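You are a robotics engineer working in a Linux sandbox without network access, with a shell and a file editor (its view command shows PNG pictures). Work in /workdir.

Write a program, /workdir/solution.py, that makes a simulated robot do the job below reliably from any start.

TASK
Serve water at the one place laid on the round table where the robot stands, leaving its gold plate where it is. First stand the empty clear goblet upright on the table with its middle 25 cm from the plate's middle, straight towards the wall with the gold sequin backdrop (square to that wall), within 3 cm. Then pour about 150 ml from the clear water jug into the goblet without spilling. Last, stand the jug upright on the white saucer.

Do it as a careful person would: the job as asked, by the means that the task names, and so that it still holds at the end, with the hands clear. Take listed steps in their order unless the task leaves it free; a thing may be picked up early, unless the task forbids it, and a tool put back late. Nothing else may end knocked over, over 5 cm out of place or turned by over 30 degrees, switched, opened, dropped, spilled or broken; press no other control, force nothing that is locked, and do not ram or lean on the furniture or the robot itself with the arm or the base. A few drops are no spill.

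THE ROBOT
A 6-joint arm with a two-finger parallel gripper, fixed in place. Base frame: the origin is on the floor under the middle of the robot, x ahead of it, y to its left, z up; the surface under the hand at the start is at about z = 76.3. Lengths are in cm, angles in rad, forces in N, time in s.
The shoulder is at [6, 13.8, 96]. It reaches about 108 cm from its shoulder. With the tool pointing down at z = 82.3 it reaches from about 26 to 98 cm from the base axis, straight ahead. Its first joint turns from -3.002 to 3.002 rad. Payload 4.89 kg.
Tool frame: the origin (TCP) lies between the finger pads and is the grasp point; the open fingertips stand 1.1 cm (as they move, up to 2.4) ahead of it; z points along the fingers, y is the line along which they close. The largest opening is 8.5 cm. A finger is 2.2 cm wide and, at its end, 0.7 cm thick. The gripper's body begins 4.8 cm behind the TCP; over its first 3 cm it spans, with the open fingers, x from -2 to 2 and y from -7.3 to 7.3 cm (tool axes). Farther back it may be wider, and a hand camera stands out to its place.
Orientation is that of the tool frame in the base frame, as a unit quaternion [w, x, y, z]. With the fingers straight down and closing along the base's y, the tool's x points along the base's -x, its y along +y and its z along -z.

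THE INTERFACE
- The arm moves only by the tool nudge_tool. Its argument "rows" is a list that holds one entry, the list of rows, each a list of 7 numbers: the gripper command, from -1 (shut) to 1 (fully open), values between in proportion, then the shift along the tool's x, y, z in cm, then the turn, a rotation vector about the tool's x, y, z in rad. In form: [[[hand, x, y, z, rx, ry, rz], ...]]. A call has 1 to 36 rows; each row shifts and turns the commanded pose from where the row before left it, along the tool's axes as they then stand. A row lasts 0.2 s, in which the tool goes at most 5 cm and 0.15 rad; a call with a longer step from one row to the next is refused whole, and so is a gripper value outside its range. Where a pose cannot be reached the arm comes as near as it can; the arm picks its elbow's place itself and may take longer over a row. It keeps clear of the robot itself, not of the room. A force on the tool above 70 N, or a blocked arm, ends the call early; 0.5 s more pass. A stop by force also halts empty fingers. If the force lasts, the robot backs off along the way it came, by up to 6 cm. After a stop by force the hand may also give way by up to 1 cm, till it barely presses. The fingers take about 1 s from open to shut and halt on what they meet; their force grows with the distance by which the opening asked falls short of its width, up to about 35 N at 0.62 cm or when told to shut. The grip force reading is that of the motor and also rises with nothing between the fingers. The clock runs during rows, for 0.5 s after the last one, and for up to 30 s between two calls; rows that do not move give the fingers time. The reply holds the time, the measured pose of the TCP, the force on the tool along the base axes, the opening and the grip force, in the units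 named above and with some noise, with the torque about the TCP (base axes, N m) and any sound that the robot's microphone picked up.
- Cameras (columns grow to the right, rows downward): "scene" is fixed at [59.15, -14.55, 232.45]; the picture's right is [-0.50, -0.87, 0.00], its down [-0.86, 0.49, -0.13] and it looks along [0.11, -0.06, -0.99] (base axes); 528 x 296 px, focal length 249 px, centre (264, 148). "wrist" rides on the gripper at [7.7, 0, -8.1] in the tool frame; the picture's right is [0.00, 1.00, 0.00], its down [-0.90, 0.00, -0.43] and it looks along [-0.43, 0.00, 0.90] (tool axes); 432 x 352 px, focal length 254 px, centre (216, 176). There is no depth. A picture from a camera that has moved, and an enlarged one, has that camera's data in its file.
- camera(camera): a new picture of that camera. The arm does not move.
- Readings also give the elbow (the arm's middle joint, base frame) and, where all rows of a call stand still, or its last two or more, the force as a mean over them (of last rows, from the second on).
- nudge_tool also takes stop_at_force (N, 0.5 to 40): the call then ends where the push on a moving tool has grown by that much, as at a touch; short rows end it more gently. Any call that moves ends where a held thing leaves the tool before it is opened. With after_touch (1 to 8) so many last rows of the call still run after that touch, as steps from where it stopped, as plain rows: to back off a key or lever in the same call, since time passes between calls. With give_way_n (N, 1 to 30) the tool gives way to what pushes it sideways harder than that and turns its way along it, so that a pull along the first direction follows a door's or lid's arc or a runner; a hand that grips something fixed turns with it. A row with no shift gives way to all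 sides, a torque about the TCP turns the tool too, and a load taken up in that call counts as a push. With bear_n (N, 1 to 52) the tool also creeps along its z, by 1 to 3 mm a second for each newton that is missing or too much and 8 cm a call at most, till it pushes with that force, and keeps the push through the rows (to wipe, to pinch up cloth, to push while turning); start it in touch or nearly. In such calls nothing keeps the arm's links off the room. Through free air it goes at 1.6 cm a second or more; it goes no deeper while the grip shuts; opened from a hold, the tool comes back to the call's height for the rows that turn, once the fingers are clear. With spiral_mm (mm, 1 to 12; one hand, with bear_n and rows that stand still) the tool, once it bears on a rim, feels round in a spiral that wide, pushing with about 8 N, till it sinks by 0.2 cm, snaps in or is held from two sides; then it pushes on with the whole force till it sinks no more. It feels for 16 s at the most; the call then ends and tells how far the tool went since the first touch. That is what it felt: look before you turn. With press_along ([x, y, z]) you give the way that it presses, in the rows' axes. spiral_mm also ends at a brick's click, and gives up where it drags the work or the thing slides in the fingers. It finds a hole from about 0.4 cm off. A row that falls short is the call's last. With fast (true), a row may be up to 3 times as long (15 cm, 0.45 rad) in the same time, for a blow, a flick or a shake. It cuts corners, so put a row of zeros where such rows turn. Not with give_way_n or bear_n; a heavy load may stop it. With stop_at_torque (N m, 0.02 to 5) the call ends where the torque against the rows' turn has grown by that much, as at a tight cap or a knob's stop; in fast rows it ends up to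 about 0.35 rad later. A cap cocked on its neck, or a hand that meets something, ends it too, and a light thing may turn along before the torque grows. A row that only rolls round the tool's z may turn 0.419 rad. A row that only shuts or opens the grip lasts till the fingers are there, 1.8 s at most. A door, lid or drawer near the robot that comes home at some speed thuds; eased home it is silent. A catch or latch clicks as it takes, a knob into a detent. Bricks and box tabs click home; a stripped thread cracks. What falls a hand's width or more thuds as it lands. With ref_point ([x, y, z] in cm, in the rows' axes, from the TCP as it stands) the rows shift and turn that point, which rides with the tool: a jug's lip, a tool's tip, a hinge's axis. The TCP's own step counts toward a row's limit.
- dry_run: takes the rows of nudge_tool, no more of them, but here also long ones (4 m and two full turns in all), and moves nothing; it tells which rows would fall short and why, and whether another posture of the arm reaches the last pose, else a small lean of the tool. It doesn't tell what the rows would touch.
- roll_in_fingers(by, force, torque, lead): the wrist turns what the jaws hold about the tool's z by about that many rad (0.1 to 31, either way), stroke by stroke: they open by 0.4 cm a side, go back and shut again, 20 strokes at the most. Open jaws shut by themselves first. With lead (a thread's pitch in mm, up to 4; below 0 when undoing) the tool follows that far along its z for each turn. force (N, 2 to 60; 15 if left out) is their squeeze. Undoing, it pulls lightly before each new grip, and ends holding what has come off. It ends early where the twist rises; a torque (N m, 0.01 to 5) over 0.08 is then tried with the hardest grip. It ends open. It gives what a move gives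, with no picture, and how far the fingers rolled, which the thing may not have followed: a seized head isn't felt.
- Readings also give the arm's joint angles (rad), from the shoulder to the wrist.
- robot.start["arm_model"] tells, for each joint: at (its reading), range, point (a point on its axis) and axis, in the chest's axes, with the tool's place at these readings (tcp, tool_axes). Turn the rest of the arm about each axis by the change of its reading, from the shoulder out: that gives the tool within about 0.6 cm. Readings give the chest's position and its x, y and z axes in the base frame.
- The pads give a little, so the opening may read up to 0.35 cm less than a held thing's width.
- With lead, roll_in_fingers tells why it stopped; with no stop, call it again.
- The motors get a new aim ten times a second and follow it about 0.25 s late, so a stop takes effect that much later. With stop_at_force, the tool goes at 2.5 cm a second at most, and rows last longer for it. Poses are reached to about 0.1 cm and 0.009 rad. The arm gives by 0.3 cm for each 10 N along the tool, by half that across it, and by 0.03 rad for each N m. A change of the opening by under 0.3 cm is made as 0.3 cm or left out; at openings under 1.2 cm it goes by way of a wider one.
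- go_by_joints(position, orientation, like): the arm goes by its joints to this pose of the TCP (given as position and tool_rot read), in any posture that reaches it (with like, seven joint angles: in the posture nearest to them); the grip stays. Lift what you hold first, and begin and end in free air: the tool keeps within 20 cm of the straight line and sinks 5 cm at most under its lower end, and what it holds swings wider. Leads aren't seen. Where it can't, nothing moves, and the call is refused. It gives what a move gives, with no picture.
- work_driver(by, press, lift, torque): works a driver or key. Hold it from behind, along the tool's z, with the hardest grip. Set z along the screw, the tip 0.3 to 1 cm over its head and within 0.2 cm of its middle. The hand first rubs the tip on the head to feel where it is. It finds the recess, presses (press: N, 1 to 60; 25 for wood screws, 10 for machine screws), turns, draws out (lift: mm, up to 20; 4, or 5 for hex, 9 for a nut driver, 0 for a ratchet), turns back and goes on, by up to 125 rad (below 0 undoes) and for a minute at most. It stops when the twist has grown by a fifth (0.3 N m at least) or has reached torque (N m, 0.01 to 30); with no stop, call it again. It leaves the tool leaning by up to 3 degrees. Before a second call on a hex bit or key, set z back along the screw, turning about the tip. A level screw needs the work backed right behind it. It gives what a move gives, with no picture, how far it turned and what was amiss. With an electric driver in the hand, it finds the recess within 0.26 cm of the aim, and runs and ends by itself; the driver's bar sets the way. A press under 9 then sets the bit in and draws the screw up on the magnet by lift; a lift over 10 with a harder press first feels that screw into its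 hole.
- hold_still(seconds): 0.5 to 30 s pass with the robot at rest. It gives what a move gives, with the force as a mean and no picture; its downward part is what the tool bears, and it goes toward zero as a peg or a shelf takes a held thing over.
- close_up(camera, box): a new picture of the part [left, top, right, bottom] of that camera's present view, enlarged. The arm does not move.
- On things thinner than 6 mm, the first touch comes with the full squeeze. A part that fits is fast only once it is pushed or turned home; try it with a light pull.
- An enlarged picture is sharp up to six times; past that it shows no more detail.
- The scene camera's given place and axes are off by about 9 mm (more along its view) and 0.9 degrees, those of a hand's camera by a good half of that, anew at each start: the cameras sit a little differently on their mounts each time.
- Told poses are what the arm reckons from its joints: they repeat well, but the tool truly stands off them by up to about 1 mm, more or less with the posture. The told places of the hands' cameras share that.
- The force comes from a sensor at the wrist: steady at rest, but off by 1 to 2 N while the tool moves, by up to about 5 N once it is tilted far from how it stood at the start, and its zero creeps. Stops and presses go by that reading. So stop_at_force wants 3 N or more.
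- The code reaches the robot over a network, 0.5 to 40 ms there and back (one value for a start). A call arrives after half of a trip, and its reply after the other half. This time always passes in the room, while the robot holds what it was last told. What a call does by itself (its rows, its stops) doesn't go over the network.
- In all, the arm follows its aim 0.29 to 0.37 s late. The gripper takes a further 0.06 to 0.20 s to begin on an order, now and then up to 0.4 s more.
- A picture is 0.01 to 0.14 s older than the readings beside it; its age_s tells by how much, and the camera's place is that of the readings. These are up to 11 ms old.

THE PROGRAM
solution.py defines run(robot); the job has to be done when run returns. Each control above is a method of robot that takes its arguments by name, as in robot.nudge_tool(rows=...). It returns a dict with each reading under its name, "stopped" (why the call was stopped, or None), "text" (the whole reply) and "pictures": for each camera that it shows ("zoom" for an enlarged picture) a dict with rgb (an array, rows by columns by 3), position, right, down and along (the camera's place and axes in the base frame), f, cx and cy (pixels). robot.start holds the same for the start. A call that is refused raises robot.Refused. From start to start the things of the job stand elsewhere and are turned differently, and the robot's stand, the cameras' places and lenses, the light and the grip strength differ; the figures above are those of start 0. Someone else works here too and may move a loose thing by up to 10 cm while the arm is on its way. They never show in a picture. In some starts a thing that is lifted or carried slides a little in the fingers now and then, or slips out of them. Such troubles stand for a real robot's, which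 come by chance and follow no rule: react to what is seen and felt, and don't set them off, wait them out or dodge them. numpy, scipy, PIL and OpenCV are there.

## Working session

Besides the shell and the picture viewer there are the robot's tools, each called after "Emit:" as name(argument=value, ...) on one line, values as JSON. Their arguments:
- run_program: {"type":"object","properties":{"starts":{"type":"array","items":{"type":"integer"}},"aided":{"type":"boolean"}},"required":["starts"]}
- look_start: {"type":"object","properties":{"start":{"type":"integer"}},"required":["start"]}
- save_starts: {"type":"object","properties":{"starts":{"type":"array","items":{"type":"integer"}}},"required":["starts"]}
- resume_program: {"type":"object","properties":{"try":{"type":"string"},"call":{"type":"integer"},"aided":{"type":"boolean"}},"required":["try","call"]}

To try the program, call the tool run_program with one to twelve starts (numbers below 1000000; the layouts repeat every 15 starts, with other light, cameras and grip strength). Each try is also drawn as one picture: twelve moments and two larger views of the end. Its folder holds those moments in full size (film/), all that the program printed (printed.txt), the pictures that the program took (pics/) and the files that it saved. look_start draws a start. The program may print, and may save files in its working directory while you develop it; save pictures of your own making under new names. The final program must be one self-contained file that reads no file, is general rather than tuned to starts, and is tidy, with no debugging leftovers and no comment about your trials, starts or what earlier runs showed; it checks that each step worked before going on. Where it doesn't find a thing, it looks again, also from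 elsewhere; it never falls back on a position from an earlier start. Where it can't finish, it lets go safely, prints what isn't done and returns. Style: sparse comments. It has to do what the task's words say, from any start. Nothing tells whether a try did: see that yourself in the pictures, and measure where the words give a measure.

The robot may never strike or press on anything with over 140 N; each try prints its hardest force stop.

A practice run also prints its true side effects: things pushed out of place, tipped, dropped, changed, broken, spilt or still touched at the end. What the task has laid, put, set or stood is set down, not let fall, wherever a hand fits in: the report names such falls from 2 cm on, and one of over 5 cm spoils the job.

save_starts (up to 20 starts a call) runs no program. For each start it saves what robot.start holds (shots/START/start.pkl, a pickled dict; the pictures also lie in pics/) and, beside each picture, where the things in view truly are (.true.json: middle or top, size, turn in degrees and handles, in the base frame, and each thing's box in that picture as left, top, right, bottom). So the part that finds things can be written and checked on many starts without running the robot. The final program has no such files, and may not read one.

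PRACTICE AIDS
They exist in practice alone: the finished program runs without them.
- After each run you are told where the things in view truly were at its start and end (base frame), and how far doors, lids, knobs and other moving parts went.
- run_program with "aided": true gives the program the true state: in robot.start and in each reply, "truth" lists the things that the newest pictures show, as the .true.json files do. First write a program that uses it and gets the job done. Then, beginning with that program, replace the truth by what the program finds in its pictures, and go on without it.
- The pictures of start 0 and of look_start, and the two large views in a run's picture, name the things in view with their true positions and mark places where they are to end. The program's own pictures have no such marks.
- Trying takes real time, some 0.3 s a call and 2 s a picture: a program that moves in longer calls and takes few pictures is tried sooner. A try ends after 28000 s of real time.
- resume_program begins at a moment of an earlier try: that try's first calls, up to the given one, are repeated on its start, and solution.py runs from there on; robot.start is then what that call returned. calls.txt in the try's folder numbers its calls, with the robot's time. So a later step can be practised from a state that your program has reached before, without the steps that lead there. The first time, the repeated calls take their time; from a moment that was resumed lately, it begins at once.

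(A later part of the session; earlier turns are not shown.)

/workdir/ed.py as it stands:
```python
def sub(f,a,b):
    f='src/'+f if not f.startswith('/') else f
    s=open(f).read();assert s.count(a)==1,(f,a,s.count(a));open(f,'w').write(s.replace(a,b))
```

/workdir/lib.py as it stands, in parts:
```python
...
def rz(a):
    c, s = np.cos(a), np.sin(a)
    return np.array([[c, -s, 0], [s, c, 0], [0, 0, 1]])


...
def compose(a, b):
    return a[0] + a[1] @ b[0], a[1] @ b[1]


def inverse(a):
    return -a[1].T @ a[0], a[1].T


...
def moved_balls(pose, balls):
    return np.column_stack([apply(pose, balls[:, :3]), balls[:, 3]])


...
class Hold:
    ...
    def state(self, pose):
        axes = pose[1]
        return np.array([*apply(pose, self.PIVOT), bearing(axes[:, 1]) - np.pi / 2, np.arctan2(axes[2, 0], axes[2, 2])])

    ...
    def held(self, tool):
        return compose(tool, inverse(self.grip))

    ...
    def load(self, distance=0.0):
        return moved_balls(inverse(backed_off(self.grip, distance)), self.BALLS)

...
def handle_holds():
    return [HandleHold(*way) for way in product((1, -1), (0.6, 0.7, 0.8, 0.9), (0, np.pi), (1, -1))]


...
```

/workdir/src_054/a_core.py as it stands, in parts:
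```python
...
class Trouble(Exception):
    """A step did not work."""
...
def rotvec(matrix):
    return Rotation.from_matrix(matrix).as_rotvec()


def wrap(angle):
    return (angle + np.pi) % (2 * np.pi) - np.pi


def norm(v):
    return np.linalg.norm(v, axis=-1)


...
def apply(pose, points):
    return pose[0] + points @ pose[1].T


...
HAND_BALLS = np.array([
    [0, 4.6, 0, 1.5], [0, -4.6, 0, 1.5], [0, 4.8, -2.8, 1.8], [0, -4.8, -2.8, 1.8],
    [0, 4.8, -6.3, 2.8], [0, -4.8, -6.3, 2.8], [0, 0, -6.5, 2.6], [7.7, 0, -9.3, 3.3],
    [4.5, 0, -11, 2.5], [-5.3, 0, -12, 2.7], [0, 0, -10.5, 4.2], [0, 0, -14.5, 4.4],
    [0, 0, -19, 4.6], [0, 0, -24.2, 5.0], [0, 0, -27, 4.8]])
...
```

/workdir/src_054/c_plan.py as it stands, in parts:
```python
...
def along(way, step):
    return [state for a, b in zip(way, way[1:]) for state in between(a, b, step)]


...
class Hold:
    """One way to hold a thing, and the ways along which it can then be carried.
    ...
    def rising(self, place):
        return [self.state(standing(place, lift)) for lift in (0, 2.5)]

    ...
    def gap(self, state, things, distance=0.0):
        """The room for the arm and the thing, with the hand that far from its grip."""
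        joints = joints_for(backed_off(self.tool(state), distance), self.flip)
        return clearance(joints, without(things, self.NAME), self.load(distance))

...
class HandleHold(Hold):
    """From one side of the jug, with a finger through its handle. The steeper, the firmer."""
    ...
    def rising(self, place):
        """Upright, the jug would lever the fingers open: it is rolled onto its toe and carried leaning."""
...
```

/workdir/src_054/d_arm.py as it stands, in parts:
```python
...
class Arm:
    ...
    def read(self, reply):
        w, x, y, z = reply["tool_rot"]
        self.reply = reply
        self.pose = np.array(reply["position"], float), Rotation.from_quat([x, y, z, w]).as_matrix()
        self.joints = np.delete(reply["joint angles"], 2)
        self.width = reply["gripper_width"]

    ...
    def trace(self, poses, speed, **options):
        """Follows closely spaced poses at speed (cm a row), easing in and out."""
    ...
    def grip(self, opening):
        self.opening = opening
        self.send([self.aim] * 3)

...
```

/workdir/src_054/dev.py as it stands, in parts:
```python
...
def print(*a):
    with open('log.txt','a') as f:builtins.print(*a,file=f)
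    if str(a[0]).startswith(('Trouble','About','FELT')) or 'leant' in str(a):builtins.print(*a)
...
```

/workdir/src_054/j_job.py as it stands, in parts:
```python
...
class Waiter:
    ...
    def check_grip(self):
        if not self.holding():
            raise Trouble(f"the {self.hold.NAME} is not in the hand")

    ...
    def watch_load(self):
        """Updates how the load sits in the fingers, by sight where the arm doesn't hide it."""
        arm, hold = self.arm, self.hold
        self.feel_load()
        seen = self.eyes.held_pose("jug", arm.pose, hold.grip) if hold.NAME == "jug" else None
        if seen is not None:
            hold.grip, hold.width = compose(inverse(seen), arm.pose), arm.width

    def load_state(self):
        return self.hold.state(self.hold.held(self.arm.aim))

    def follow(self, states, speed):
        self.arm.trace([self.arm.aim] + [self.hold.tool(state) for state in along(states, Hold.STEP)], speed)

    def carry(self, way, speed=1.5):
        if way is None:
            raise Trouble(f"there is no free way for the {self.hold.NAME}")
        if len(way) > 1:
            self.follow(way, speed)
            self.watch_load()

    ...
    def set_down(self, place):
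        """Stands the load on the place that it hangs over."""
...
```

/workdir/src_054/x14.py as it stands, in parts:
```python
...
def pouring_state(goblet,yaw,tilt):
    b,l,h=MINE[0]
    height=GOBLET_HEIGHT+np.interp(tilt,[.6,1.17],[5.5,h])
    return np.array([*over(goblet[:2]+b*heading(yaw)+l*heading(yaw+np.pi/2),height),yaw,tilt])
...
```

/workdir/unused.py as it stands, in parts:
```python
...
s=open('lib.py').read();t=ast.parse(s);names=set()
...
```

View /workdir/runs/054_start124/film.png

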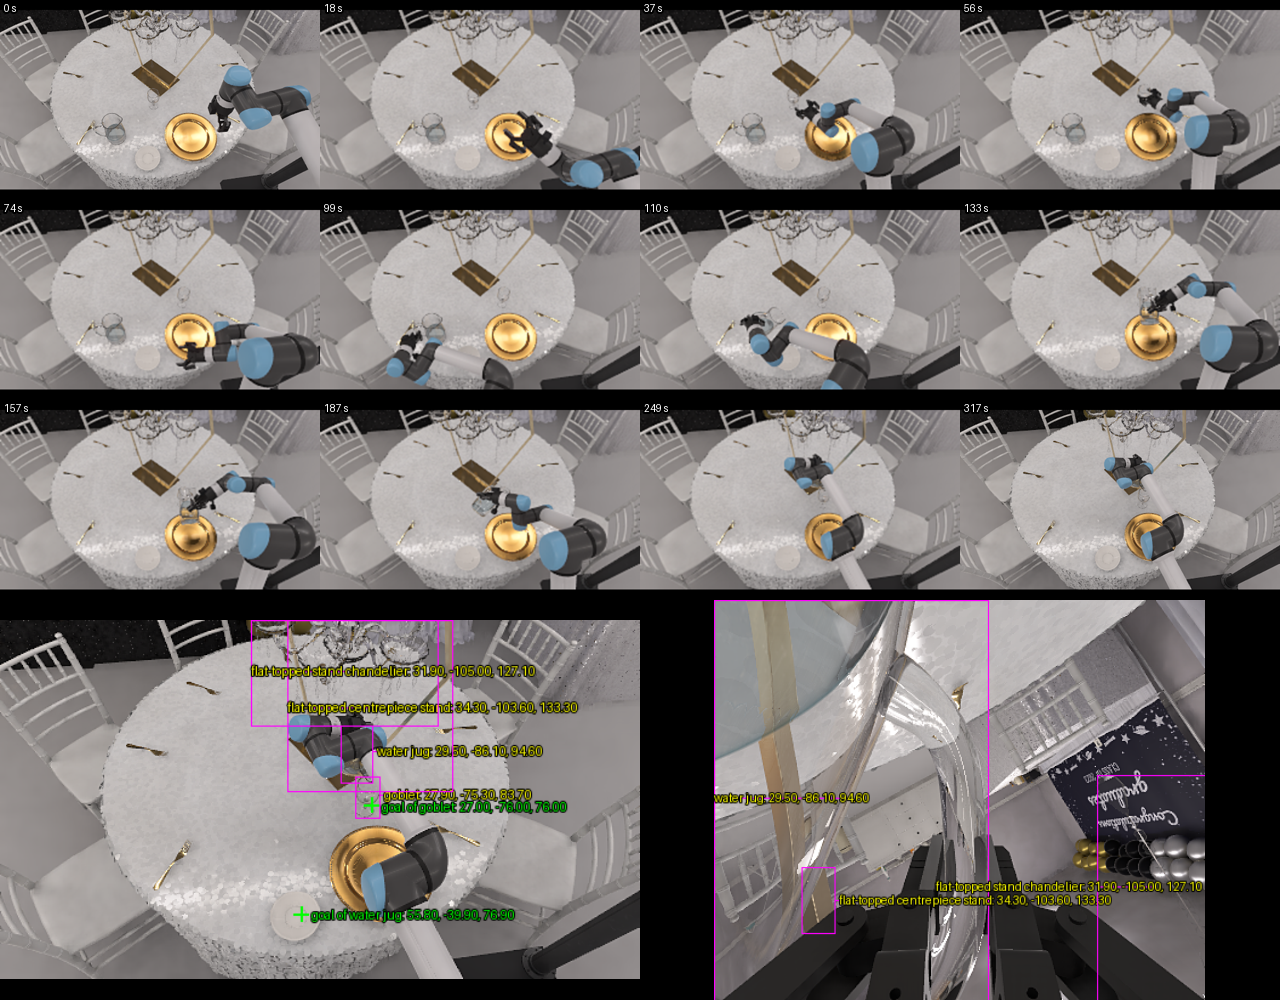

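```bash
cd /workdir && tail -n +136 runs/054_start124/calls.txt | tr '\n' ';'; echo; cat src/dev.py; cat mk.sh; ls runs/054_start124/pics | tail -30 | tr '\n' ' '
```

```text
136 178.4 s hold_still;137 178.4 s close_up;138 186.8 s nudge_tool;139 194.7 s nudge_tool;140 200.0 s nudge_tool;141 202.7 s nudge_tool;142 203.8 s nudge_tool;143 205.2 s nudge_tool;144 206.2 s hold_still;145 207.3 s nudge_tool;146 208.3 s hold_still;147 209.4 s nudge_tool;148 210.4 s hold_still;149 211.5 s nudge_tool;150 212.5 s hold_still;151 213.8 s nudge_tool;152 214.9 s hold_still;153 215.9 s nudge_tool;154 216.9 s hold_still;155 217.9 s hold_still;156 218.0 s close_up;157 249.0 s hold_still;158 250.0 s hold_still;159 251.0 s hold_still;160 251.0 s close_up;161 282.1 s hold_still;162 283.1 s hold_still;163 284.1 s hold_still;164 284.1 s close_up;165 315.1 s hold_still;166 316.1 s hold_still;167 317.1 s hold_still;168 317.1 s close_up;
import pickle
np.set_printoptions(precision=2,suppress=True,linewidth=200)
import builtins
def print(*a):
    with open('log.txt','a') as f:builtins.print(*a,file=f)
    if str(a[0]).startswith(('Trouble','About','FELT')) or 'leant' in str(a):builtins.print(*a)
class Spy:
    """Passes calls on, saves pictures, and keeps the truth for logs only."""
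    def __init__(s,robot):
        s.r=robot;s.start=robot.start
        if not all(c in (s.start.get('pictures') or {}) for c in('scene','wrist')):s.start=dict(s.start,pictures={c:robot.camera(camera=c)['pictures'][c] for c in('scene','wrist')})
        s.Refused=robot.Refused;s.n=0;s.last=None,None;s.T={};s.see(robot.start)
    def see(s,d):
        for t in d.get('truth') or []:
            n={'water jug':'jug'}.get(t['name'],t['name'])
            if n in('jug','goblet','saucer') and 'centre' in t or 'plate' in n:
                old=s.T.get(n);s.T[n]=t
                held=W and W[0].hold and W[0].hold.NAME
                if n==held and 'centre' in t and 'tool_rot' in d:
                    w,x,y,z=d['tool_rot'];R=Rotation.from_quat([x,y,z,w]).as_matrix();c=R.T@(np.array(t['centre'])-d['position'])
                    if s.last[0] is W[0].hold and norm(c-s.last[1])>.3:print('!!SLID',n,c-s.last[1],'call',s.n,'w',d['gripper_width'],'tilt',t['tilt'])
                    s.last=W[0].hold,c
                if old and 'centre' in t and n!=held and norm(np.subtract(old['centre'],t['centre'])[:2])>1: print('!!MOVED',n,old['centre'],old['yaw'],t['centre'],t['yaw'],t['tilt'],'call',s.n)
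    def __getattr__(s,name):
        f=getattr(s.r,name)
        def g(**kw):
            d=f(**kw);s.n+=1;s.see(d)
            if name in('camera','close_up'):
                P=list(d['pictures'].values())[0];w=W[0]
                pickle.dump(dict(P,tool=w.arm.pose,truth=dict(s.T),mounts=w.eyes.mounts,things=w.things,grip=w.hold and w.hold.grip,width=w.arm.width),open(f'v{s.n:03d}_{kw["camera"]}_{TAG[-1]}.pkl','wb'))
            if d.get('stopped'):print('   stop@',s.n,d['stopped'][:200],d['wrist_force'],d['gripper_width'])
            x={k:v for k,v in d.items() if k not in SKIP and k!='taken' and 'times' not in k and 'stopped' not in k}
            if x:print('   extra@',s.n,x)
            return d
        return g
SKIP=('time','position','tool_rot','wrist_force','ft_torque','gripper_width','gripper_force','stopped','text','pictures','joint angles','elbow','chest position','chest axes','truth','arm_model','mean force',"joints allow a turn about the tool's z of")
W=[];TAG=['']
def tplace(n):
    t=W[0].arm.robot.T.get(n)
    if not t or 'centre' not in t:return None
    y=np.radians(t['yaw']);return np.array([*(t['centre'][:2]-2.2*(n=='jug')*heading(y)),y*(n=='jug')])
def perr(n):
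    t=tplace(n);p=W[0].things.get(n)
    if t is None or p is None:return p
    return np.array([*(p[:2]-t[:2]),np.degrees(wrap(p[2]-t[2]))*(n=='jug')])
def logged(cls,name,after):
    f=getattr(cls,name)
    def g(self,*a,**k):
        TAG.append(name+'-'+(a[0] if a and isinstance(a[0],str) else W[0].hold.NAME if W and W[0].hold else ''))
        try:r=f(self,*a,**k)
        finally:TAG.pop()
        w=W[0];print(f'[{w.arm.robot.n} t={w.arm.reply["time"]:.0f}]',name,*after(w,r,*a));return r
    setattr(cls,name,g)
_hh=HandleHold.__init__
def hh(self,side,pitch,roll,flip):
    _hh(self,side,pitch,roll,flip);self.side,self.pitch=(side,round(roll)),round(pitch,1)
HandleHold.__init__=hh
_init=Waiter.__init__
def init(self,robot):
    _init(self,Spy(robot));W.append(self)
Waiter.__init__=init
def load_report(w,r,*a):
    h=w.hold;p=h.held(w.arm.pose);s=h.state(p);s0=h.state(compose(w.arm.pose,inverse(h.planned)));t=w.arm.robot.T.get(h.NAME)
    out=[h.NAME,'w',w.arm.width,'F',w.arm.reply.get('mean force'),'slide',compose(inverse(h.grip),h.planned)[0],np.degrees(wrap((s-s0)[3:])).round(1),'tilt',np.degrees(s[4]).round(1),'roll',np.degrees(p[1][2,1]).round(1)]
    if t and 'centre' in t:out+=['ERR',apply(p,np.array([2.2,0,10.5] if h.NAME=='jug' else [0,0,7.4]))-t['centre'],'tilt',round(np.degrees(np.arccos(p[1][2,2]))),t['tilt'],'yaw',round(np.degrees(wrap(s[3]-np.radians(t['yaw']))))]
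    return out
logged(Waiter,'survey',lambda w,r,n:[np.degrees(w.wall).round(1),*[perr(n) for n in OUTLINES]])
logged(Waiter,'inspect',lambda w,r,n:[n,r,'err',perr(n)])
logged(Waiter,'seen_in_place',lambda w,r,n:[n,CONF[-1],r,perr(n)])
logged(Waiter,'clear_view',lambda w,r,n,c:[n,c,r])
logged(Waiter,'turn_jug',lambda w,r:[perr('jug')])
CONF=[];_cf=Eyes.confirms
def cf(*a):
    CONF.append(_cf(*a));return CONF[-1]
Eyes.confirms=cf
PL=[]
def flowlog(name,k):
    f=getattr(Flow,name)
    def g(s,t,v):
        f(s,t,v);a=W[0].arm
        PL.append([k,t,W[0].hold.state(compose(a.pose,inverse(W[0].hold.planned)))[4],W[0].load_state()[4],*a.reply['mean force' if k else 'wrist_force'],*a.reply['ft_torque'],a.width,s.poured(),s.pending()]);np.save('pour.npy',PL)
    setattr(Flow,name,g)
flowlog('tilted',0);flowlog('weighed',1)
logged(Waiter,'pour',lambda w,r:['served',round(w.served),'max tilt',np.degrees(np.array(PL)[:,3].max()).round(1)])
logged(Waiter,'water_in_goblet',lambda w,r:[r])
logged(Waiter,'free_hand',lambda w,r:[])
_gv=goblet_volume
def goblet_volume(*a):
    r=_gv(*a);print('   volume',r);return r
logged(Waiter,'take',lambda w,r,h,p:[h.NAME,getattr(h,'side',''),getattr(h,'pitch',''),h.flip,w.arm.width])
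logged(Waiter,'watch_load',load_report)
logged(Waiter,'follow',lambda w,r,*a:[w.arm.width,w.arm.reply['gripper_force'],w.arm.reply['wrist_force']])
logged(Arm,'swing',lambda w,r,q:[q,w.arm.joints-q,w.arm.pose[0]-tool_pose(q)[0]])
logged(Waiter,'let_go',lambda w,r:[])
FL=[];_fe=HandleHold.feel
def fe(h,tool,p):
    g,b=h.grip,h.imbalances[-1] if h.imbalances else None;_fe(h,tool,p);h.imbalance=h.imbalances[-1];a=W[0].arm;s=h.state(compose(tool,inverse(h.planned)));f=tool[1][:,2]@rz(s[3])[:,:2]
    FL.append([a.robot.n,a.reply['time'],s[4],*h.imbalance,*f,np.nan if b is None else (h.imbalance-b)@f/(f@f),a.width,len(TAG),any(t.startswith('pour') for t in TAG)]);np.save('feel.npy',FL)
    if h.grip is not g:print('FELT',round(FL[-1][7],2),'call',a.robot.n,'tilt',round(s[4],2))
HandleHold.feel=fe
_hp=Eyes.held_pose
def hp(*a):
    r=_hp(*a)
    if r is None:print('   load not seen')
    return r
Eyes.held_pose=hp
def run(robot):
    import traceback
    try:Waiter(robot).serve()
    except Exception:print(traceback.format_exc()[-700:]);builtins.print('CRASHED')
cd /workdir; cat src/[a-k]_*.py > lib.py
if [ "$1" = final ]; then cp lib.py solution.py; else cat lib.py src/dev.py ${1:+src/$1.py} > solution.py; fi; python3 -c "import solution"
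082_zoom.json 082_zoom.png 090_zoom.json 090_zoom.png 095_zoom.json 095_zoom.png 096_wrist.json 096_wrist.png 097_zoom.json 097_zoom.png 098_wrist.json 098_wrist.png 099_zoom.json 099_zoom.png 104_zoom.json 104_zoom.png 105_wrist.json 105_wrist.png 106_zoom.json 106_zoom.png 162_zoom.json 162_zoom.png 184_zoom.json 184_zoom.png 189_zoom.json 189_zoom.png 194_zoom.json 194_zoom.png 199_zoom.json 199_zoom.png 
```

```bash
cd /workdir && cat > t124.py <<'E'
import json,numpy as np
from lib import *
np.set_printoptions(precision=3,suppress=True)
d='runs/054_start124/pics/'
def cam(f):
    j=json.load(open(d+f));return np.array(j['position']),np.column_stack([j['right'],j['down'],j['along']])
c0=cam('000_wrist.json');c1=cam('105_wrist.json')
mount=(np.array([7.7,0,-8.1]),Rotation.from_matrix(np.column_stack([[0,1,0],[-.9,0,-.43],[-.43,0,.9]])).as_matrix())
tool=compose(c1,inverse(mount));print(tool[0])
for h in handle_holds()[::2]:
    p=h.held(tool);s=h.state(p)
    if abs(p[1][2,1])<.08:print('state',s,'roll',p[1][2,1].round(3),'cut at',np.pi/2,-1.5*np.pi)
E
python3 t124.py
```

```text
[ 28.826 -56.408 100.015]
state [ 27.256 -41.059 111.342  -1.537  -0.065] roll 0.035 cut at 1.5707963267948966 -4.71238898038469
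state [ 28.903 -75.316  97.038  -4.679   0.725] roll -0.035 cut at 1.5707963267948966 -4.71238898038469
```

```bash
cd /workdir && cat src/h_eyes.py src/i_water.py; grep -n "bearing\|wrap(" src/[e-g]_*.py
```

```text
# ---------------------------------------------------------------- keeping track of the things

MOUNT_DOUBT = {"wrist": [0.5] * 3 + [0.007] * 3, "scene": [0.6, 0.6, 1.0] + [0.012] * 3}
SURE_SUPPORT = {"plate": 0.5, "saucer": 0.65, "goblet": 0.5, "jug": 0.62}
LONE_SUPPORT = {**SURE_SUPPORT, "goblet": 0.56, "jug": 0.82}  # for one view that shows a thing in a new place


class Eyes:
    """Finds the things, and learns from them how the two cameras sit on their mounts."""

    def __init__(self, robot):
        self.robot = robot
        self.mounts = {camera: np.zeros(6) for camera in MOUNT_DOUBT}
        self.error = {"wrist": 1.6, "scene": 9.0}
        self.first = {camera: View(robot.start["pictures"][camera], camera, self.mounts) for camera in MOUNT_DOUBT}
        self.things = {}
        self.records = []
        self.stand_views = []

    def picture(self, camera="wrist"):
        view = View(self.robot.camera(camera=camera)["pictures"][camera], camera, self.mounts)
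        if "stand" in self.things and view.shows(over(self.things["stand"])):
            self.stand_views.append(view)
        return view

    def enlarged(self, target, radius):
        """The scene camera's picture of a ball round the target."""
        scene = self.first["scene"]
        half = scene.size * min(1.15 * radius * scene.scale(target) / scene.size[1], 0.5)
        middle = np.clip(scene.project(target), half, scene.size - half)
        box = [float(edge) for edge in (*(middle - half), *(middle + half))]
        return View(self.robot.close_up(camera="scene", box=box)["pictures"]["zoom"], "scene", self.mounts)

    def both(self, target, radius):
        return [self.picture(), self.enlarged(target, radius)]

    def refit_stand(self, reach, turn):
        stand = self.things["stand"]
        if self.stand_views:
            yaws = stand[2] + np.linspace(-turn, turn, 13)
            match, place = match_stand(self.stand_views, stand, reach, reach / 12, yaws)
            if match > 0.3:
                self.things["stand"] = place

    def confirms(self, name, views):
        """Whether a view shows the thing where it is noted, if only in part."""
        known = self.things[name]
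        points = apply(standing(known), outline_points(name))
        for view in views:
            framed = view.shows(points).mean()
            if framed > 0.3:
                place, support, _ = sight(view, name, known)
                if support > SURE_SUPPORT[name] * min(framed, 0.85) and apart(place, known) < 0.6:
                    return True
        return False

    def held_pose(self, name, tool, grip):
        """The pose of a thing that may have turned or slid a little in the fingers, or None if it isn't seen."""
        def pose_of(values):
            return compose(compose(tool, (values[:3], rotation(values[3:]))), inverse(grip))

        values, doubt = np.zeros(6), np.array([0.4, 0.2, 0.9, 0.07, 0.1, 0.07])
        expected = apply(pose_of(values), outline_points(name))
        view = self.enlarged(expected.mean(axis=0), 14)
        for spread in (1, 0.3, 0.1):
            guesses = values + spread * doubt * RANDOM.normal(size=(1500, 6))
            darkness = line_darkness(view, name, map(pose_of, guesses))
            values = guesses[np.argmax(darkness * np.exp(-0.01 * norm(guesses / doubt) ** 2))]
        values, support, _ = fit_outlines(view, name, pose_of, np.zeros(6), 0.4 * doubt, 2.0, guess=values)
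        surprise = norm(apply(pose_of(values), outline_points(name)) - expected).max()
        return pose_of(values) if support > SURE_SUPPORT[name] * (0.8 + 0.13 * surprise) else None

    def find(self, name, views, near, reach, witnesses=1):
        """Looks for a thing within reach of a place. Notes its place if enough of the views show it."""
        step = 0.4 if name == "plate" else 0.2
        grid = level_grid(near, reach, step, 0)[..., :2]
        matches = [votes(view, name, near, reach, step) for view in views]
        errors = [self.error[view.camera] for view in views]
        total = sum(0.2 * match + cv2.dilate(match, np.ones((2 * int(error / step) + 1,) * 2))
                    for match, error in zip(matches, errors))
        candidates = []
        for peak in peaks(total, 3, int(3 / step)):
            seen = []
            for view, match, error in zip(views, matches, errors):
                spot = grid[next(peaks(match - (norm(grid - grid[peak]) > 1.5 * error), 1, 1))]
                place, support, sighting = sight(view, name, np.array([*spot, 0, near[3]]))
                if support > 0.8 * SURE_SUPPORT[name] and apart(place, spot) < 1.5:
                    seen.append((support, place, sighting))
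            candidates.append(seen)
        seen = max(candidates, key=lambda seen: sum(entry[0] for entry in seen))
        needed = LONE_SUPPORT if len(seen) == 1 and apart(seen[0][1], near) > 2.5 else SURE_SUPPORT
        if len(seen) < witnesses or max(entry[0] for entry in seen) < needed[name]:
            return False
        place = max(seen, key=lambda entry: entry[0] / self.error[entry[2].view.camera])[1]
        self.note(name, place, [s for _, p, s in seen if abs(wrap(p[2] - place[2])) < 0.12])
        return True

    def note(self, name, place, sightings):
        def misfit(x):
            pose = standing(place + [*x * freedom(name), 0])
            return np.concatenate([s.misfit(pose) / self.error[s.view.camera] for s in sightings] + [x])

        place = self.things[name] = place + [*least_squares(misfit, np.zeros(3)).x * freedom(name), 0]
        error = min(self.error[sighting.view.camera] for sighting in sightings)
        latest = self.latest(name)
        if latest and apart(latest[1], place) < error / 2 and abs(wrap(latest[1][2] - place[2])) < 0.05:
            latest[2].extend(sightings)
        else:
            self.put(name, place, sightings)

    def latest(self, name):
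        return first_found(record for record in reversed(self.records) if record[0] == name)

    def has_shown(self, camera, name):
        return any(sighting.view.camera == camera for sighting in self.latest(name)[2])

    def upright(self, name):
        return all(sighting.lean < 0.14 for sighting in self.latest(name)[2])

    def put(self, name, place, sightings=()):
        self.things[name] = place
        self.records.append((name, place, list(sightings)))

    def calibrate(self, error):
        """Fits both mounts and the things' places to all sightings so far."""
        def settle(x):
            for values, new in zip(unknowns, np.split(start + x * doubt, cuts)):
                values[:] = new

        def misfit(x):
            settle(x)
            prior = np.concatenate([start[:12] / doubt[:12] + x[:12], 0.1 * x[12:]])
            return np.concatenate([0.4 * s.misfit(standing(place), most) for _, place, sightings in self.records
                                   for s in sightings] + [prior])

        unknowns = [*self.mounts.values()] + [place[:3] for _, place, _ in self.records]
        cuts = np.cumsum([len(values) for values in unknowns])
        doubt = np.concatenate([*MOUNT_DOUBT.values()] + [freedom(name) for name, _, _ in self.records])
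        for most in (200, 2):
            start = np.concatenate(unknowns)
            settle(least_squares(misfit, np.zeros(len(start)), ftol=1e-4, max_nfev=25).x)
        self.things.update({name: place for name, place, _ in self.records})
        self.error.update({s.view.camera: error for _, _, sightings in self.records for s in sightings})


# ---------------------------------------------------------------- measuring the water

ML_PER_RAD, DRAIN_TIME, ML_PER_NEWTON = 1700.0, 3.5, 102.0
BOWL_VOLUMES, BOWL_LEVELS, BOWL_RADII = [42, 58, 91, 150, 297], [8.1, 8.6, 9.5, 11, 14.8], [3.05, 3.3, 3.52, 3.6, 3.4]


class Flow:
    """Reckons how much has left the jug from its tilt and the load on the wrist (a particle filter).

    Water above the lip drains away exponentially. The load's zero creeps, and jumps whenever the arm moves.
    """

    COUNT = 30000

    def __init__(self, time):
        self.time = time
        self.above_lip = RANDOM.uniform(-1500, 0, self.COUNT)
        self.gone, self.zero = np.zeros((2, self.COUNT))
        self.weights = np.ones(self.COUNT)
        self.force, self.zero_variance = np.zeros(3), 1e8

    def wait_until(self, time):
        seconds, self.time = time - self.time, time
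        drained = np.maximum(self.above_lip, 0) * (1 - np.exp(-seconds / DRAIN_TIME))
        self.gone += drained
        self.above_lip += 0.4 * RANDOM.standard_t(2, self.COUNT) - drained
        self.zero_variance += 1.25 ** 2 * seconds

    def tilted(self, time, angle):
        self.wait_until(time)
        self.above_lip += angle * ML_PER_RAD * RANDOM.normal(1, 0.07, self.COUNT)
        self.zero_variance += 42 ** 2

    def weighed(self, time, force):
        self.wait_until(time)
        jolt, self.force = ML_PER_NEWTON * apart(force, self.force), force
        self.zero_variance += max(jolt - 6, 0) ** 2
        surprise = self.gone - ML_PER_NEWTON * force[2] - self.zero
        variance = self.zero_variance + 1.8 ** 2
        self.zero += surprise * self.zero_variance / variance
        self.zero_variance *= 1 - self.zero_variance / variance
        weights = self.weights * (1 + surprise ** 2 / variance / 8) ** -4.5
        weights /= weights.mean()
        shares = weights + 6  # unlikely guesses die out slowly, so that later readings can revive them
        kept = np.searchsorted(np.cumsum(shares), (np.arange(self.COUNT) + RANDOM.random()) * shares.mean())
        self.above_lip, self.gone, self.zero = self.above_lip[kept], self.gone[kept], self.zero[kept]
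        self.weights = (weights / shares)[kept]

    def poured(self):
        return np.average(self.gone, weights=self.weights)

    def pending(self):
        return np.average(np.maximum(self.above_lip, 0), weights=self.weights)


def goblet_volume(view, goblet):
    """The water in the goblet, from the height of its bluish surface, or None if that doesn't show."""
    def contrast(volume):
        level, radius = (np.interp(volume, BOWL_VOLUMES, table) for table in (BOWL_LEVELS, BOWL_RADII))
        rings = view.sample(blue, over(goblet) + [ring(share * radius, level) for share in np.linspace(0.85, 1.15, 6)])
        return np.nan_to_num(rings[:3].mean() - rings[3:].mean())

    blue = np.clip(-view.warmth, 0, 0.04)
    volume = max(range(BOWL_VOLUMES[0], BOWL_VOLUMES[-1], 2), key=contrast)
    return volume if contrast(volume) > 0.008 else None


src/e_view.py:94:    """The bearing square to the wall whose gold band the view shows, from the band's two edges, or None."""
src/e_view.py:103:    return bearing(square * (square @ top.mean(axis=0)))
src/f_outline.py:52:        np.add.at(kernel, (cells[:, 1] + pad, cells[:, 0] + pad), heading(2 * bearing(circle.T)).T / len(circle))
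```

```bash
cd /workdir && cp solution.py solution_054.bak && cat > solution.py <<'E'
def run(robot):
    r=robot.nudge_tool(rows=[[[1,-3.5,0,0,0,0,0]]*6])
    print(r['position'],r['stopped'],r['time'])
    r=robot.nudge_tool(rows=[[[1,-2,0,-1,0,0,0]]*30])
    print({k:v for k,v in r.items() if k!='pictures'})
    r=robot.nudge_tool(rows=[[[1,2,0,0,0,0,0]]*5])
    print(r['position'],r['stopped'],r['time'])
    r=robot.hold_still(seconds=1)
    print(r['position'],r['stopped'],r['time'])
    raise SystemExit("probe only")
E
```

```text
(no output)
```

Emit:
run_program(starts=[0], aided=true)

```text
start 0: the program crashed; ended at 7 s after 4 calls; force stops 0; side effects: none; picture: runs/055_start0/film.png
truly, at the start (base frame, cm): goblet middle [74.3, -20.5, 83.7], turned -135.0 degrees; front round table top [91.9, -42.4, 76.3], turned -135.0 degrees; water jug middle [78.1, -0.3, 86.8], turned -45.0 degrees; saucer top [54.9, 13.9, 76.9], turned 41.0 degrees; saucer middle [54.9, 13.9, 77.3], turned 41.0 degrees
truly, at the end (base frame, cm): goblet middle [74.3, -20.5, 83.7], turned -135.0 degrees; front round table top [91.9, -42.4, 76.3], turned -135.0 degrees; water jug middle [78.1, -0.3, 86.8], turned -45.0 degrees
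[75.1, 13.13, 114.89] None 1.9
{'stopped': None, 'text': "time: 3.8\nposition: [82.97, 13.07, 118.82]\ntool_rot: [0.003, 0.002, 1.0, 0.0]\nwrist_force: [0.5, -0.3, 0.5]\nft_torque: [0.05, 0.05, 0.01]\ngripper_width: 8.53\ngripper_force: 0.0\njoint angles: [-0.003, 0.939, 0.0, 0.038, 0.983, 1.571, 0.0]\nelbow: [40.29, 0.58, 121.13]\nout of reach, approached as far as the arm can: row 5 (row 5: joint 3 at its end (1 is at the shoulder); short by 2.4 cm and 0.0 rad)\njoints allow a turn about the tool's z of: [2.967, -2.967]\nchest position: [0.01, 0.01, 95.99]\nchest axes: [[1.0, 0.0, 0.0], [0.0, 1.0, 0.0], [0.0, 0.0, 1.0]]", 'time': 3.8, 'position': [82.97, 13.07, 118.82], 'tool_rot': [0.003, 0.002, 1.0, 0.0], 'wrist_force': [0.5, -0.3, 0.5], 'ft_torque': [0.05, 0.05, 0.01], 'gripper_width': 8.53, 'gripper_force': 0.0, 'joint angles': [-0.003, 0.939, 0.0, 0.038, 0.983, 1.571, 0.0], 'elbow': [40.29, 0.58, 121.13], 'out of reach, approached as far as the arm can': 'row 5 (row 5: joint 3 at its end (1 is at the shoulder); short by 2.4 cm and 0.0 rad)', "joints allow a turn about the tool's z of": [2.967, -2.967], 'chest position': [0.01, 0.01, 95.99], 'chest axes': [[1.0, 0.0, 0.0], [0.0, 1.0, 0.0], [0.0, 0.0, 1.0]], 'truth': [{'name': 'goblet', 'centre': [74.3, -20.5, 83.7], 'size': [7.9, 7.9, 14.8], 'yaw': -135.0, 'tilt': 0, 'foot_top_z': [76.3, 91.1]}, {'name': 'front round table', 'top': [91.9, -42.4, 76.3], 'size': [104.0, 104.0], 'yaw': -135.0}, {'name': 'water jug', 'centre': [78.1, -0.3, 86.8], 'size': [17.5, 11.9, 21.0], 'yaw': -45.0, 'tilt': 0, 'foot_top_z': [76.3, 97.3], 'handles': [[83.8, -6.0, 89.6]]}, {'name': 'saucer', 'top': [54.9, 13.9, 76.9], 'size': [7.0, 7.0], 'yaw': 41.0}, {'name': 'fork', 'centre': [95.4, 22.1, 77.1], 'size': [18.6, 2.5, 1.6], 'yaw': -79.0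, 'tilt': 0, 'foot_top_z': [76.3, 77.9]}]}
[72.97, 13.16, 118.75] None 5.4
[72.97, 13.17, 118.78] None 6.9
probe only
```

```bash
cd /workdir && grep -h "extra@" runs/*/log.txt | sed 's/extra@ [0-9]*//' | sed 's/[0-9.-]\+/N/g' | cut -c1-200 | sort | uniq -c | sort -rn | head -20; grep -l "out of reach" runs/*/log.txt runs/*/printed.txt; grep -h "Trouble" runs/0[345]*/printed.txt | cut -c1-100| sed 's/[0-9.-]\+/N/g' | sort | uniq -c | sort -rn
```

```text
    641     {'stops so far': 'N, the hardest at N N'}
     11     {'out of reach, approached as far as the arm can': "row N (row N: the arm would meet the robot's body; short by N cm and N rad)"}
      9     {'hardest press of base, trunk or arm so far': 'N N', 'stops so far': N}
      4     {'the forearm leant on something, up to N N': '', 'hardest press of base, trunk or arm so far': 'N N', 'stops so far': N}
      3     {'the forearm leant on something, up to N N': '', 'hardest press of base, trunk or arm so far': 'N N'}
      2     {'the forearm leant on something, up to N N': ''}
      2     {'out of reach, approached as far as the arm can': "row N (row N: the arm would meet the robot's body; short by N cm and N rad)", 'hardest press of base, trunk or arm so far': 'N N'}
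      2     {'out of reach, approached as far as the arm can': "row N (row N: the arm can't take that pose from this posture; short by N cm and N rad)"}
      1     {'out of reach, approached as far as the arm can': 'row N (row N: joint N at its end (N is at the shoulder); short by N cm and N rad)'}
runs/016_start2/log.txt
runs/016_start3/log.txt
runs/016_start6/log.txt
runs/030_start32/log.txt
runs/030_start37/log.txt
runs/052_start8/log.txt
runs/003_start0/printed.txt
runs/014_start11/printed.txt
runs/015_start7/printed.txt
runs/055_start0/printed.txt
     70 Trouble: the goblet has been moved
     40 Trouble: the saucer has been moved
     40 Trouble: lost
     33 Trouble: the jug has been moved
     29 Trouble: the arm fell short of its aim
     15 Trouble: the jug is not to be seen in its place
     12 Trouble: there is too little water in the goblet
      8 Trouble: there is no way to move the goblet
      7 Trouble: not found: saucer
      6 Trouble: the jug has slid in the fingers
      6 Trouble: the goblet is not to be seen in its place
      5 Trouble: there is no free way for the jug
      5 Trouble: there is no free spot for the jug
      5 Trouble: the jug's handle can't be reached
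      4 Trouble: not found: goblet
      2 Trouble: stopped in row N: the force on the tool passed its limit at N N (the readings are from aft
      1 Trouble: stopped in row N: the arm was blocked; the commanded pose is now the measured one
```

```bash
cd /workdir && grep -n -B8 -A14 "out of reach" runs/052_start8/log.txt | cut -c1-260; cat runs/052_start8/printed.txt; grep -l "fell short" runs/0[345]*/printed.txt; grep -l "leant" runs/*/log.txt
```

```text
68-[271 t=328] watch_load jug w 1.68 F [2.37, -0.41, -13.19] slide [-0.37 -0.07 -0.16] [-2.7  2. ] tilt 41.0 roll -4.5 ERR [0.09 0.58 0.17] tilt 41 42 yaw -4
69-[273 t=328] seen_in_place saucer True True [0.02 0.16 0.  ]
70-[273 t=328] clear_view saucer scene True
71-[275 t=328] seen_in_place saucer True True [0.02 0.16 0.  ]
72-!!SLID jug [-0.25 -0.03 -0.33] call 276 w 1.65 tilt 41
73-[276 t=332] follow 1.65 36.4 [2.9, 0.1, -13.3]
74-[279 t=334] watch_load jug w 1.65 F [3.02, -0.34, -13.46] slide [-0.44  0.01 -0.58] [-8.1  2. ] tilt 40.5 roll -5.8 ERR [0.04 0.64 0.48] tilt 41 42 yaw -4
75-[281 t=334] seen_in_place saucer False False [0.02 0.16 0.  ]
76:   extra@ 283 {'out of reach, approached as far as the arm can': 'row 5 (row 5: joint 6 at its end (1 is at the shoulder); short by 0.3 cm and 0.035 rad)'}
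77-[283 t=344] follow 1.6 36.4 [7.6, -0.2, 6.0]
78-   stop@ 285 stopped in row 5: the force on the tool changed by as much as was asked; the commanded pose now lies on the row's line, as far along as the tool got [4.3, -0.2, -4.3] 1.6
79-[287 t=351] let_go
80-[291 t=355] inspect jug [67.36 22.27 -1.14  1.2 ] err [0.05 0.66 0.82]
81-[296 t=369] inspect plate [43.46 -8.51  0.    0.  ] err [43.46 -8.51  0.    0.  ]
82-[300 t=374] inspect goblet [ 61.52 -25.91   0.     0.  ] err [0.02 0.09 0.  ]
83-   volume 112
84-   volume 96
85-   volume 114
86-[310 t=396] water_in_goblet 113.0
87-Trouble: there is too little water in the goblet
88-[310 t=396] free_hand
89-[312 t=401] swing [-1.41  0.45  2.18  4.1  -0.25  0.04] [-0.  0. -0. -0. -0. -0.] [ 0.01 -0.01  0.  ]
90-[316 t=410] inspect plate [43.48 -8.52  0.    0.  ] err [43.48 -8.52  0.    0.  ]
Trouble: there is too little water in the goblet
Trouble: the saucer has been moved
Trouble: the saucer has been moved
About 162 ml served.
runs/030_start32/printed.txt
runs/030_start37/printed.txt
runs/033_start3/printed.txt
runs/036_start13/printed.txt
runs/049_start13/printed.txt
runs/049_start28/printed.txt
runs/050_start12/printed.txt
runs/050_start28/printed.txt
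runs/054_start124/printed.txt
runs/016_start6/log.txt
runs/033_start1/log.txt
```

```bash
cd /workdir && python3 - <<'E'
from ed import sub
sub('d_arm','''            rows = []
            for pose in poses[first:first + 36]:
                shift, turn = compose(inverse(self.aim), pose)
                rows.append([float(v) for v in (hand, *shift, *rotvec(turn))])
                self.aim = pose
            self.read(self.robot.nudge_tool(rows=[rows], **options))
            stopped = self.reply["stopped"]
            shift, turn = compose(inverse(self.aim), self.pose)
            if stopped or (first + 36 >= len(poses) and (norm(shift) > 1.5 or norm(rotvec(turn)) > 0.12)):
                self.aim = self.pose
                if stopped and "as was asked" in stopped:
                    return True
                raise Trouble(stopped or "the arm fell short of its aim")
''','''            aims = [self.aim] + poses[first:first + 36]
            steps = [compose(inverse(before), after) for before, after in zip(aims, aims[1:])]
            rows = [[float(v) for v in (hand, *shift, *rotvec(turn))] for shift, turn in steps]
            self.read(self.robot.nudge_tool(rows=[rows], **options))
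            stopped, cut_short = self.reply["stopped"], "out of reach" in self.reply["text"]
            shift, turn = compose(inverse(aims[-1]), self.pose)
            astray = (cut_short or first + 36 >= len(poses)) and (norm(shift) > 1.5 or norm(rotvec(turn)) > 0.12)
            self.aim = self.pose if stopped or cut_short or astray else aims[-1]
            if stopped and "as was asked" in stopped:
                return True
            if stopped or astray:
                raise Trouble(stopped or "the arm fell short of its aim")
''')
sub('j_job','''            return pouring_state(self.things["goblet"], yaw, angle)
''','''            present = self.load_state()[3]
            return pouring_state(self.things["goblet"], present + wrap(yaw - present), angle)
''')
sub('c_plan','''        ends = [(state, self.gap(state, things) - 0.3) for state in (start, goal)]
''','''        ends = [(state, np.nan_to_num(self.gap(state, things), neginf=0) - 0.3) for state in (start, goal)]
''')
sub('c_plan','''        self.width = None
''','''        self.width, self.trail = None, []
''')
sub('j_job','''        self.hold = hold
        arm.grip(0)
        self.check_grip()
        hold.width = arm.width
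        self.carry(hold.rising(place), 1.0)
''','''        self.hold, hold.trail = hold, [hold.tool(hold.rising(place)[-1])]
        arm.grip(0)
        self.check_grip()
        hold.width = arm.width
        self.follow(hold.rising(place), 1.0)
        self.watch_load()
''')
sub('j_job','''    def carry(self, way, speed=1.5):
        if way is None:
            raise Trouble(f"there is no free way for the {self.hold.NAME}")
        if len(way) > 1:
            self.follow(way, speed)
            self.watch_load()
''','''    def carry(self, way):
        if way is None:
            raise Trouble(f"there is no free way for the {self.hold.NAME}")
        if len(way) > 1:
            self.hold.trail += map(self.hold.tool, along(way, Hold.STEP))
            self.follow(way, 1.5)
            self.watch_load()

    def put_back(self):
        """Takes the load back along the way that it came, and stands it where it stood."""
        arm, trail = self.arm, self.hold.trail
        here = np.argmin([norm(apply(pose, HAND_BALLS[:, :3]) - apply(arm.pose, HAND_BALLS[:, :3])).max() for pose in trail])
        arm.trace([arm.aim] + trail[here::-1], 1.0)
        self.set_down(self.things[self.hold.NAME])
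''')
sub('j_job','''        raise Trouble(f"there is no free spot for the {self.hold.NAME}")
''','''        self.put_back()
''')
E
sed -i 's/here = np.argmin(\[norm(apply(pose, HAND_BALLS\[:, :3\]) - apply(arm.pose, HAND_BALLS\[:, :3\])).max() for pose in trail\])/here = np.argmin([norm(moved_balls(pose, HAND_BALLS) - moved_balls(arm.pose, HAND_BALLS)).max()\n                          for pose in trail])/' src/j_job.py
grep -n "self.carry(" src/j_job.py; cat src/x11.py src/x14.py
cat > src/x15.py <<'E'
_pour=Waiter.pour;_fh=Waiter.free_hand;N=[0]
def pour(w):
    N[0]+=1
    if N[0]==1: raise Trouble("forced")
    _pour(w)
def fh(w):
    if w.hold and N[0]==1: w.hold.way_to_stand=lambda *a:None
    _fh(w)
Waiter.pour=pour;Waiter.free_hand=fh
E
sh mk.sh && python3 unused.py
```

```text
175:        self.carry(hold.rising(place), 1.0)
232:        self.carry(way_from(self.load_state()))
245:        self.carry(way)
258:            self.carry(way)
301:                self.carry(way)
359:            self.carry(self.hold.way_to_stand(self.load_state(), goal, self.things))
366:        self.carry(way)
def run(robot):
    a=Arm(robot);a.opening=0;q0=a.joints.copy()
    def go(q,sp=1):a.trace([a.aim]+[tool_pose(x) for x in between(a.joints,q,JOINT_STEP/2)],sp)
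    def at(q4,q5):
        q=q0.copy();q[3]=q4;q[2]+=q4-q0[3];q[4]=q5;q[5]=-2.17;return q
    go(at(2.9,2.05));go(at(2.9,2.41))
    for q4 in np.arange(2.9,2.0,-.07):
        go(at(q4,2.41),.5);f=a.rest()
        builtins.print(a.joints,f,a.reply['ft_torque'],[k for k in a.reply if 'leant' in k])
        if any('leant' in k for k in a.reply):break
OFF={(78,0):(.4,0,5.5),(81,15):(2.4,0,2.1),(51,-52):(-1.2,0,2.1),(64,-58):(.4,2,2.1),(82,3):(.4,-2,2.1),(65,-60):(-2,0,2.1)}
def pouring_state(goblet,yaw,tilt):
    b,l,h=MINE[0]
    height=GOBLET_HEIGHT+np.interp(tilt,[.6,1.17],[5.5,h])
    return np.array([*over(goblet[:2]+b*heading(yaw)+l*heading(yaw+np.pi/2),height),yaw,tilt])
MINE=[]
_run=run
def run(robot):
    c=[t for t in robot.start['truth'] if t['name']=='water jug'][0]['centre']
    MINE.append(OFF[min(OFF,key=lambda k:norm(np.subtract(k,c[:2])))]);builtins.print(MINE)
    _run(robot)
ENOUGH=30
unused {'_', 'run'} undefined set()
self undefined set()
[] 1569Traceback (most recent call last):
  File "<stdin>", line 2, in <module>
  File "/workdir/ed.py", line 3, in sub
    s=open(f).read();assert s.count(a)==1,(f,a,s.count(a));open(f,'w').write(s.replace(a,b))
      ~~~~^^^
FileNotFoundError: [Errno 2] No such file or directory: 'src/d_arm'
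```

Emit:
run_program(starts=[124], aided=true)

```text
start 124: the program ran to its end; ended at 389 s after 315 calls; force stops 0; side effects: none; picture: runs/056_start124/film.png
truly, at the start (base frame, cm): goblet middle [48.0, -77.0, 83.7], turned 180.0 degrees; front round table top [45.0, -105.0, 76.3], turned 180.0 degrees; water jug middle [76.1, -56.3, 86.8], turned 3.0 degrees; saucer top [55.8, -39.9, 76.9], turned 71.0 degrees
truly, at the end (base frame, cm): goblet middle [27.9, -75.9, 83.7], turned 180.0 degrees; front round table top [45.0, -105.0, 76.3], turned 180.0 degrees; water jug middle [58.2, -39.1, 88.1], turned 16.0 degrees
truly, parts that move: flat-topped stand chandelier turns from -35 (shut) to 35 (open) degrees: 0 at the start, 0 to 0 on the way, 0 at the end
About 158 ml served.
```

```bash
cd /workdir && cp lib.py lib_old.py && python3 - <<'E'
from ed import sub
sub('d_arm.py','''            rows = []
            for pose in poses[first:first + 36]:
                shift, turn = compose(inverse(self.aim), pose)
                rows.append([float(v) for v in (hand, *shift, *rotvec(turn))])
                self.aim = pose
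            self.read(self.robot.nudge_tool(rows=[rows], **options))
            stopped = self.reply["stopped"]
            shift, turn = compose(inverse(self.aim), self.pose)
            if stopped or (first + 36 >= len(poses) and (norm(shift) > 1.5 or norm(rotvec(turn)) > 0.12)):
                self.aim = self.pose
                if stopped and "as was asked" in stopped:
                    return True
                raise Trouble(stopped or "the arm fell short of its aim")
''','''            aims = [self.aim] + poses[first:first + 36]
            steps = [compose(inverse(before), after) for before, after in zip(aims, aims[1:])]
            rows = [[float(v) for v in (hand, *shift, *rotvec(turn))] for shift, turn in steps]
            self.read(self.robot.nudge_tool(rows=[rows], **options))
            stopped, cut_short = self.reply["stopped"], "out of reach" in self.reply["text"]
            shift, turn = compose(inverse(aims[-1]), self.pose)
            astray = (cut_short or first + 36 >= len(poses)) and (norm(shift) > 1.5 or norm(rotvec(turn)) > 0.12)
            self.aim = self.pose if stopped or cut_short or astray else aims[-1]
            if stopped and "as was asked" in stopped:
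                return True
            if stopped or astray:
                raise Trouble(stopped or "the arm fell short of its aim")
''')
sub('j_job.py','''            return pouring_state(self.things["goblet"], yaw, angle)
''','''            present = self.load_state()[3]
            return pouring_state(self.things["goblet"], present + wrap(yaw - present), angle)
''')
sub('c_plan.py','''        ends = [(state, self.gap(state, things) - 0.3) for state in (start, goal)]
''','''        ends = [(state, np.nan_to_num(self.gap(state, things), neginf=0) - 0.3) for state in (start, goal)]
''')
sub('c_plan.py','''        self.width = None
''','''        self.width, self.trail = None, []
''')
sub('j_job.py','''        self.hold = hold
        arm.grip(0)
        self.check_grip()
        hold.width = arm.width
        self.carry(hold.rising(place), 1.0)
''','''        self.hold, hold.trail = hold, [hold.tool(hold.rising(place)[-1])]
        arm.grip(0)
        self.check_grip()
        hold.width = arm.width
        self.follow(hold.rising(place), 1.0)
        self.watch_load()
''')
sub('j_job.py','''    def carry(self, way, speed=1.5):
        if way is None:
            raise Trouble(f"there is no free way for the {self.hold.NAME}")
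        if len(way) > 1:
            self.follow(way, speed)
            self.watch_load()
''','''    def carry(self, way):
        if way is None:
            raise Trouble(f"there is no free way for the {self.hold.NAME}")
        if len(way) > 1:
            self.hold.trail += map(self.hold.tool, along(way, Hold.STEP))
            self.follow(way, 1.5)
            self.watch_load()

    def put_back(self):
        """Takes the load back along the way that it came, and stands it where it stood."""
        arm, trail = self.arm, self.hold.trail
        hand = moved_balls(arm.pose, HAND_BALLS)
        here = np.argmin([norm(moved_balls(pose, HAND_BALLS) - hand).max() for pose in trail])
        arm.trace([arm.aim] + trail[here::-1], 1.0)
        self.set_down(self.things[self.hold.NAME])
''')
sub('j_job.py','''        raise Trouble(f"there is no free spot for the {self.hold.NAME}")
''','''        self.put_back()
''')
E
sh mk.sh x15 && python3 unused.py; grep -n "self.carry(" src/j_job.py
cat > t125.py <<'E'
import sys,importlib,numpy as np
for name in('lib_old','lib'):
    L=importlib.import_module(name)
    class A:
        reply={'time':0.};width=1.7
        def trace(s,poses,speed):
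            s.turn=max(getattr(s,'turn',0),sum(L.norm(L.rotvec(a[1].T@b[1])) for a,b in zip(poses,poses[1:])));s.aim=s.pose=poses[-1]
    w=L.Waiter.__new__(L.Waiter);w.arm=A();w.served=0;w.things={'goblet':np.array([27.9,-75.9,0,0])}
    w.hold=h=L.HandleHold(1,.7,0,1);h.width=1.7
    w.arm.aim=w.arm.pose=h.tool(L.pouring_state(w.things['goblet'],-4.679,.8))
    def feel(readings=2):w.arm.reply['time']+=1;return np.array([0,0,-12.])
    def watch():h.grip=L.compose((np.zeros(3),L.rz(.05)),h.planned)
    w.feel_load,w.watch_load=feel,watch
    try:w.pour()
    except L.Trouble as t:print(name,t,'largest turn in one move',round(w.arm.turn,2))
E
python3 t125.py
```

```text
unused {'run', '_'} undefined set()
self undefined set()
[] 1579
242:        self.carry(way_from(self.load_state()))
255:        self.carry(way)
268:            self.carry(way)
311:                self.carry(way)
370:            self.carry(self.hold.way_to_stand(self.load_state(), goal, self.things))
377:        self.carry(way)
lib_old the jug gives no more water largest turn in one move 0.06
lib the jug gives no more water largest turn in one move 0.06
```

```bash
cd /workdir && sed -i 's/L.rz(.05)/L.rz(.08)/' t125.py && python3 t125.py
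```

```text
lib_old the jug gives no more water largest turn in one move 6.26
lib the jug gives no more water largest turn in one move 0.08
```

Emit:
run_program(starts=[4,2], aided=true)

```text
start 4: the program ran to its end; ended at 535 s after 412 calls; force stops 0; side effects: none; picture: runs/057_start4/film.png
truly, at the start (base frame, cm): goblet middle [48.0, -77.0, 83.7], turned 180.0 degrees; front round table top [45.0, -105.0, 76.3], turned 180.0 degrees; water jug middle [76.1, -56.3, 86.8], turned 3.0 degrees; saucer top [55.8, -39.9, 76.9], turned 71.0 degrees
truly, at the end (base frame, cm): goblet middle [27.7, -75.9, 83.7], turned 179.0 degrees; front round table top [45.0, -105.0, 76.3], turned 180.0 degrees; water jug middle [56.6, -37.8, 88.0], turned 66.0 degrees
truly, parts that move: flat-topped stand chandelier turns from -35 (shut) to 35 (open) degrees: 0 at the start, 0 to 0 on the way, 0 at the end
Trouble: forced
About 153 ml served.

start 2: the program ran to its end; ended at 513 s after 383 calls; force stops 0; side effects: none; picture: runs/057_start2/film.png
truly, at the start (base frame, cm): goblet middle [43.0, -72.0, 83.7], turned 180.0 degrees; front round table top [40.0, -100.0, 76.3], turned 180.0 degrees; water jug middle [51.4, -51.9, 86.8], turned 178.0 degrees; saucer top [60.1, -34.1, 76.9], turned -2.0 degrees; charger plate middle [22.5, -45.8, 77.2], turned 180.0 degrees
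truly, at the end (base frame, cm): goblet middle [22.7, -71.0, 83.7], turned 157.0 degrees; front round table top [40.0, -100.0, 76.3], turned 180.0 degrees; water jug middle [57.7, -34.5, 88.1], turned -174.0 degrees; saucer top [60.2, -34.2, 76.9], turned 1.0 degrees; charger plate middle [22.5, -45.8, 77.2], turned 180.0 degrees
truly, parts that move: flat-topped stand chandelier turns from -35 (shut) to 35 (open) degrees: 0 at the start, 0 to 0 on the way, 0 at the end
Trouble: forced
About 139 ml served.
```

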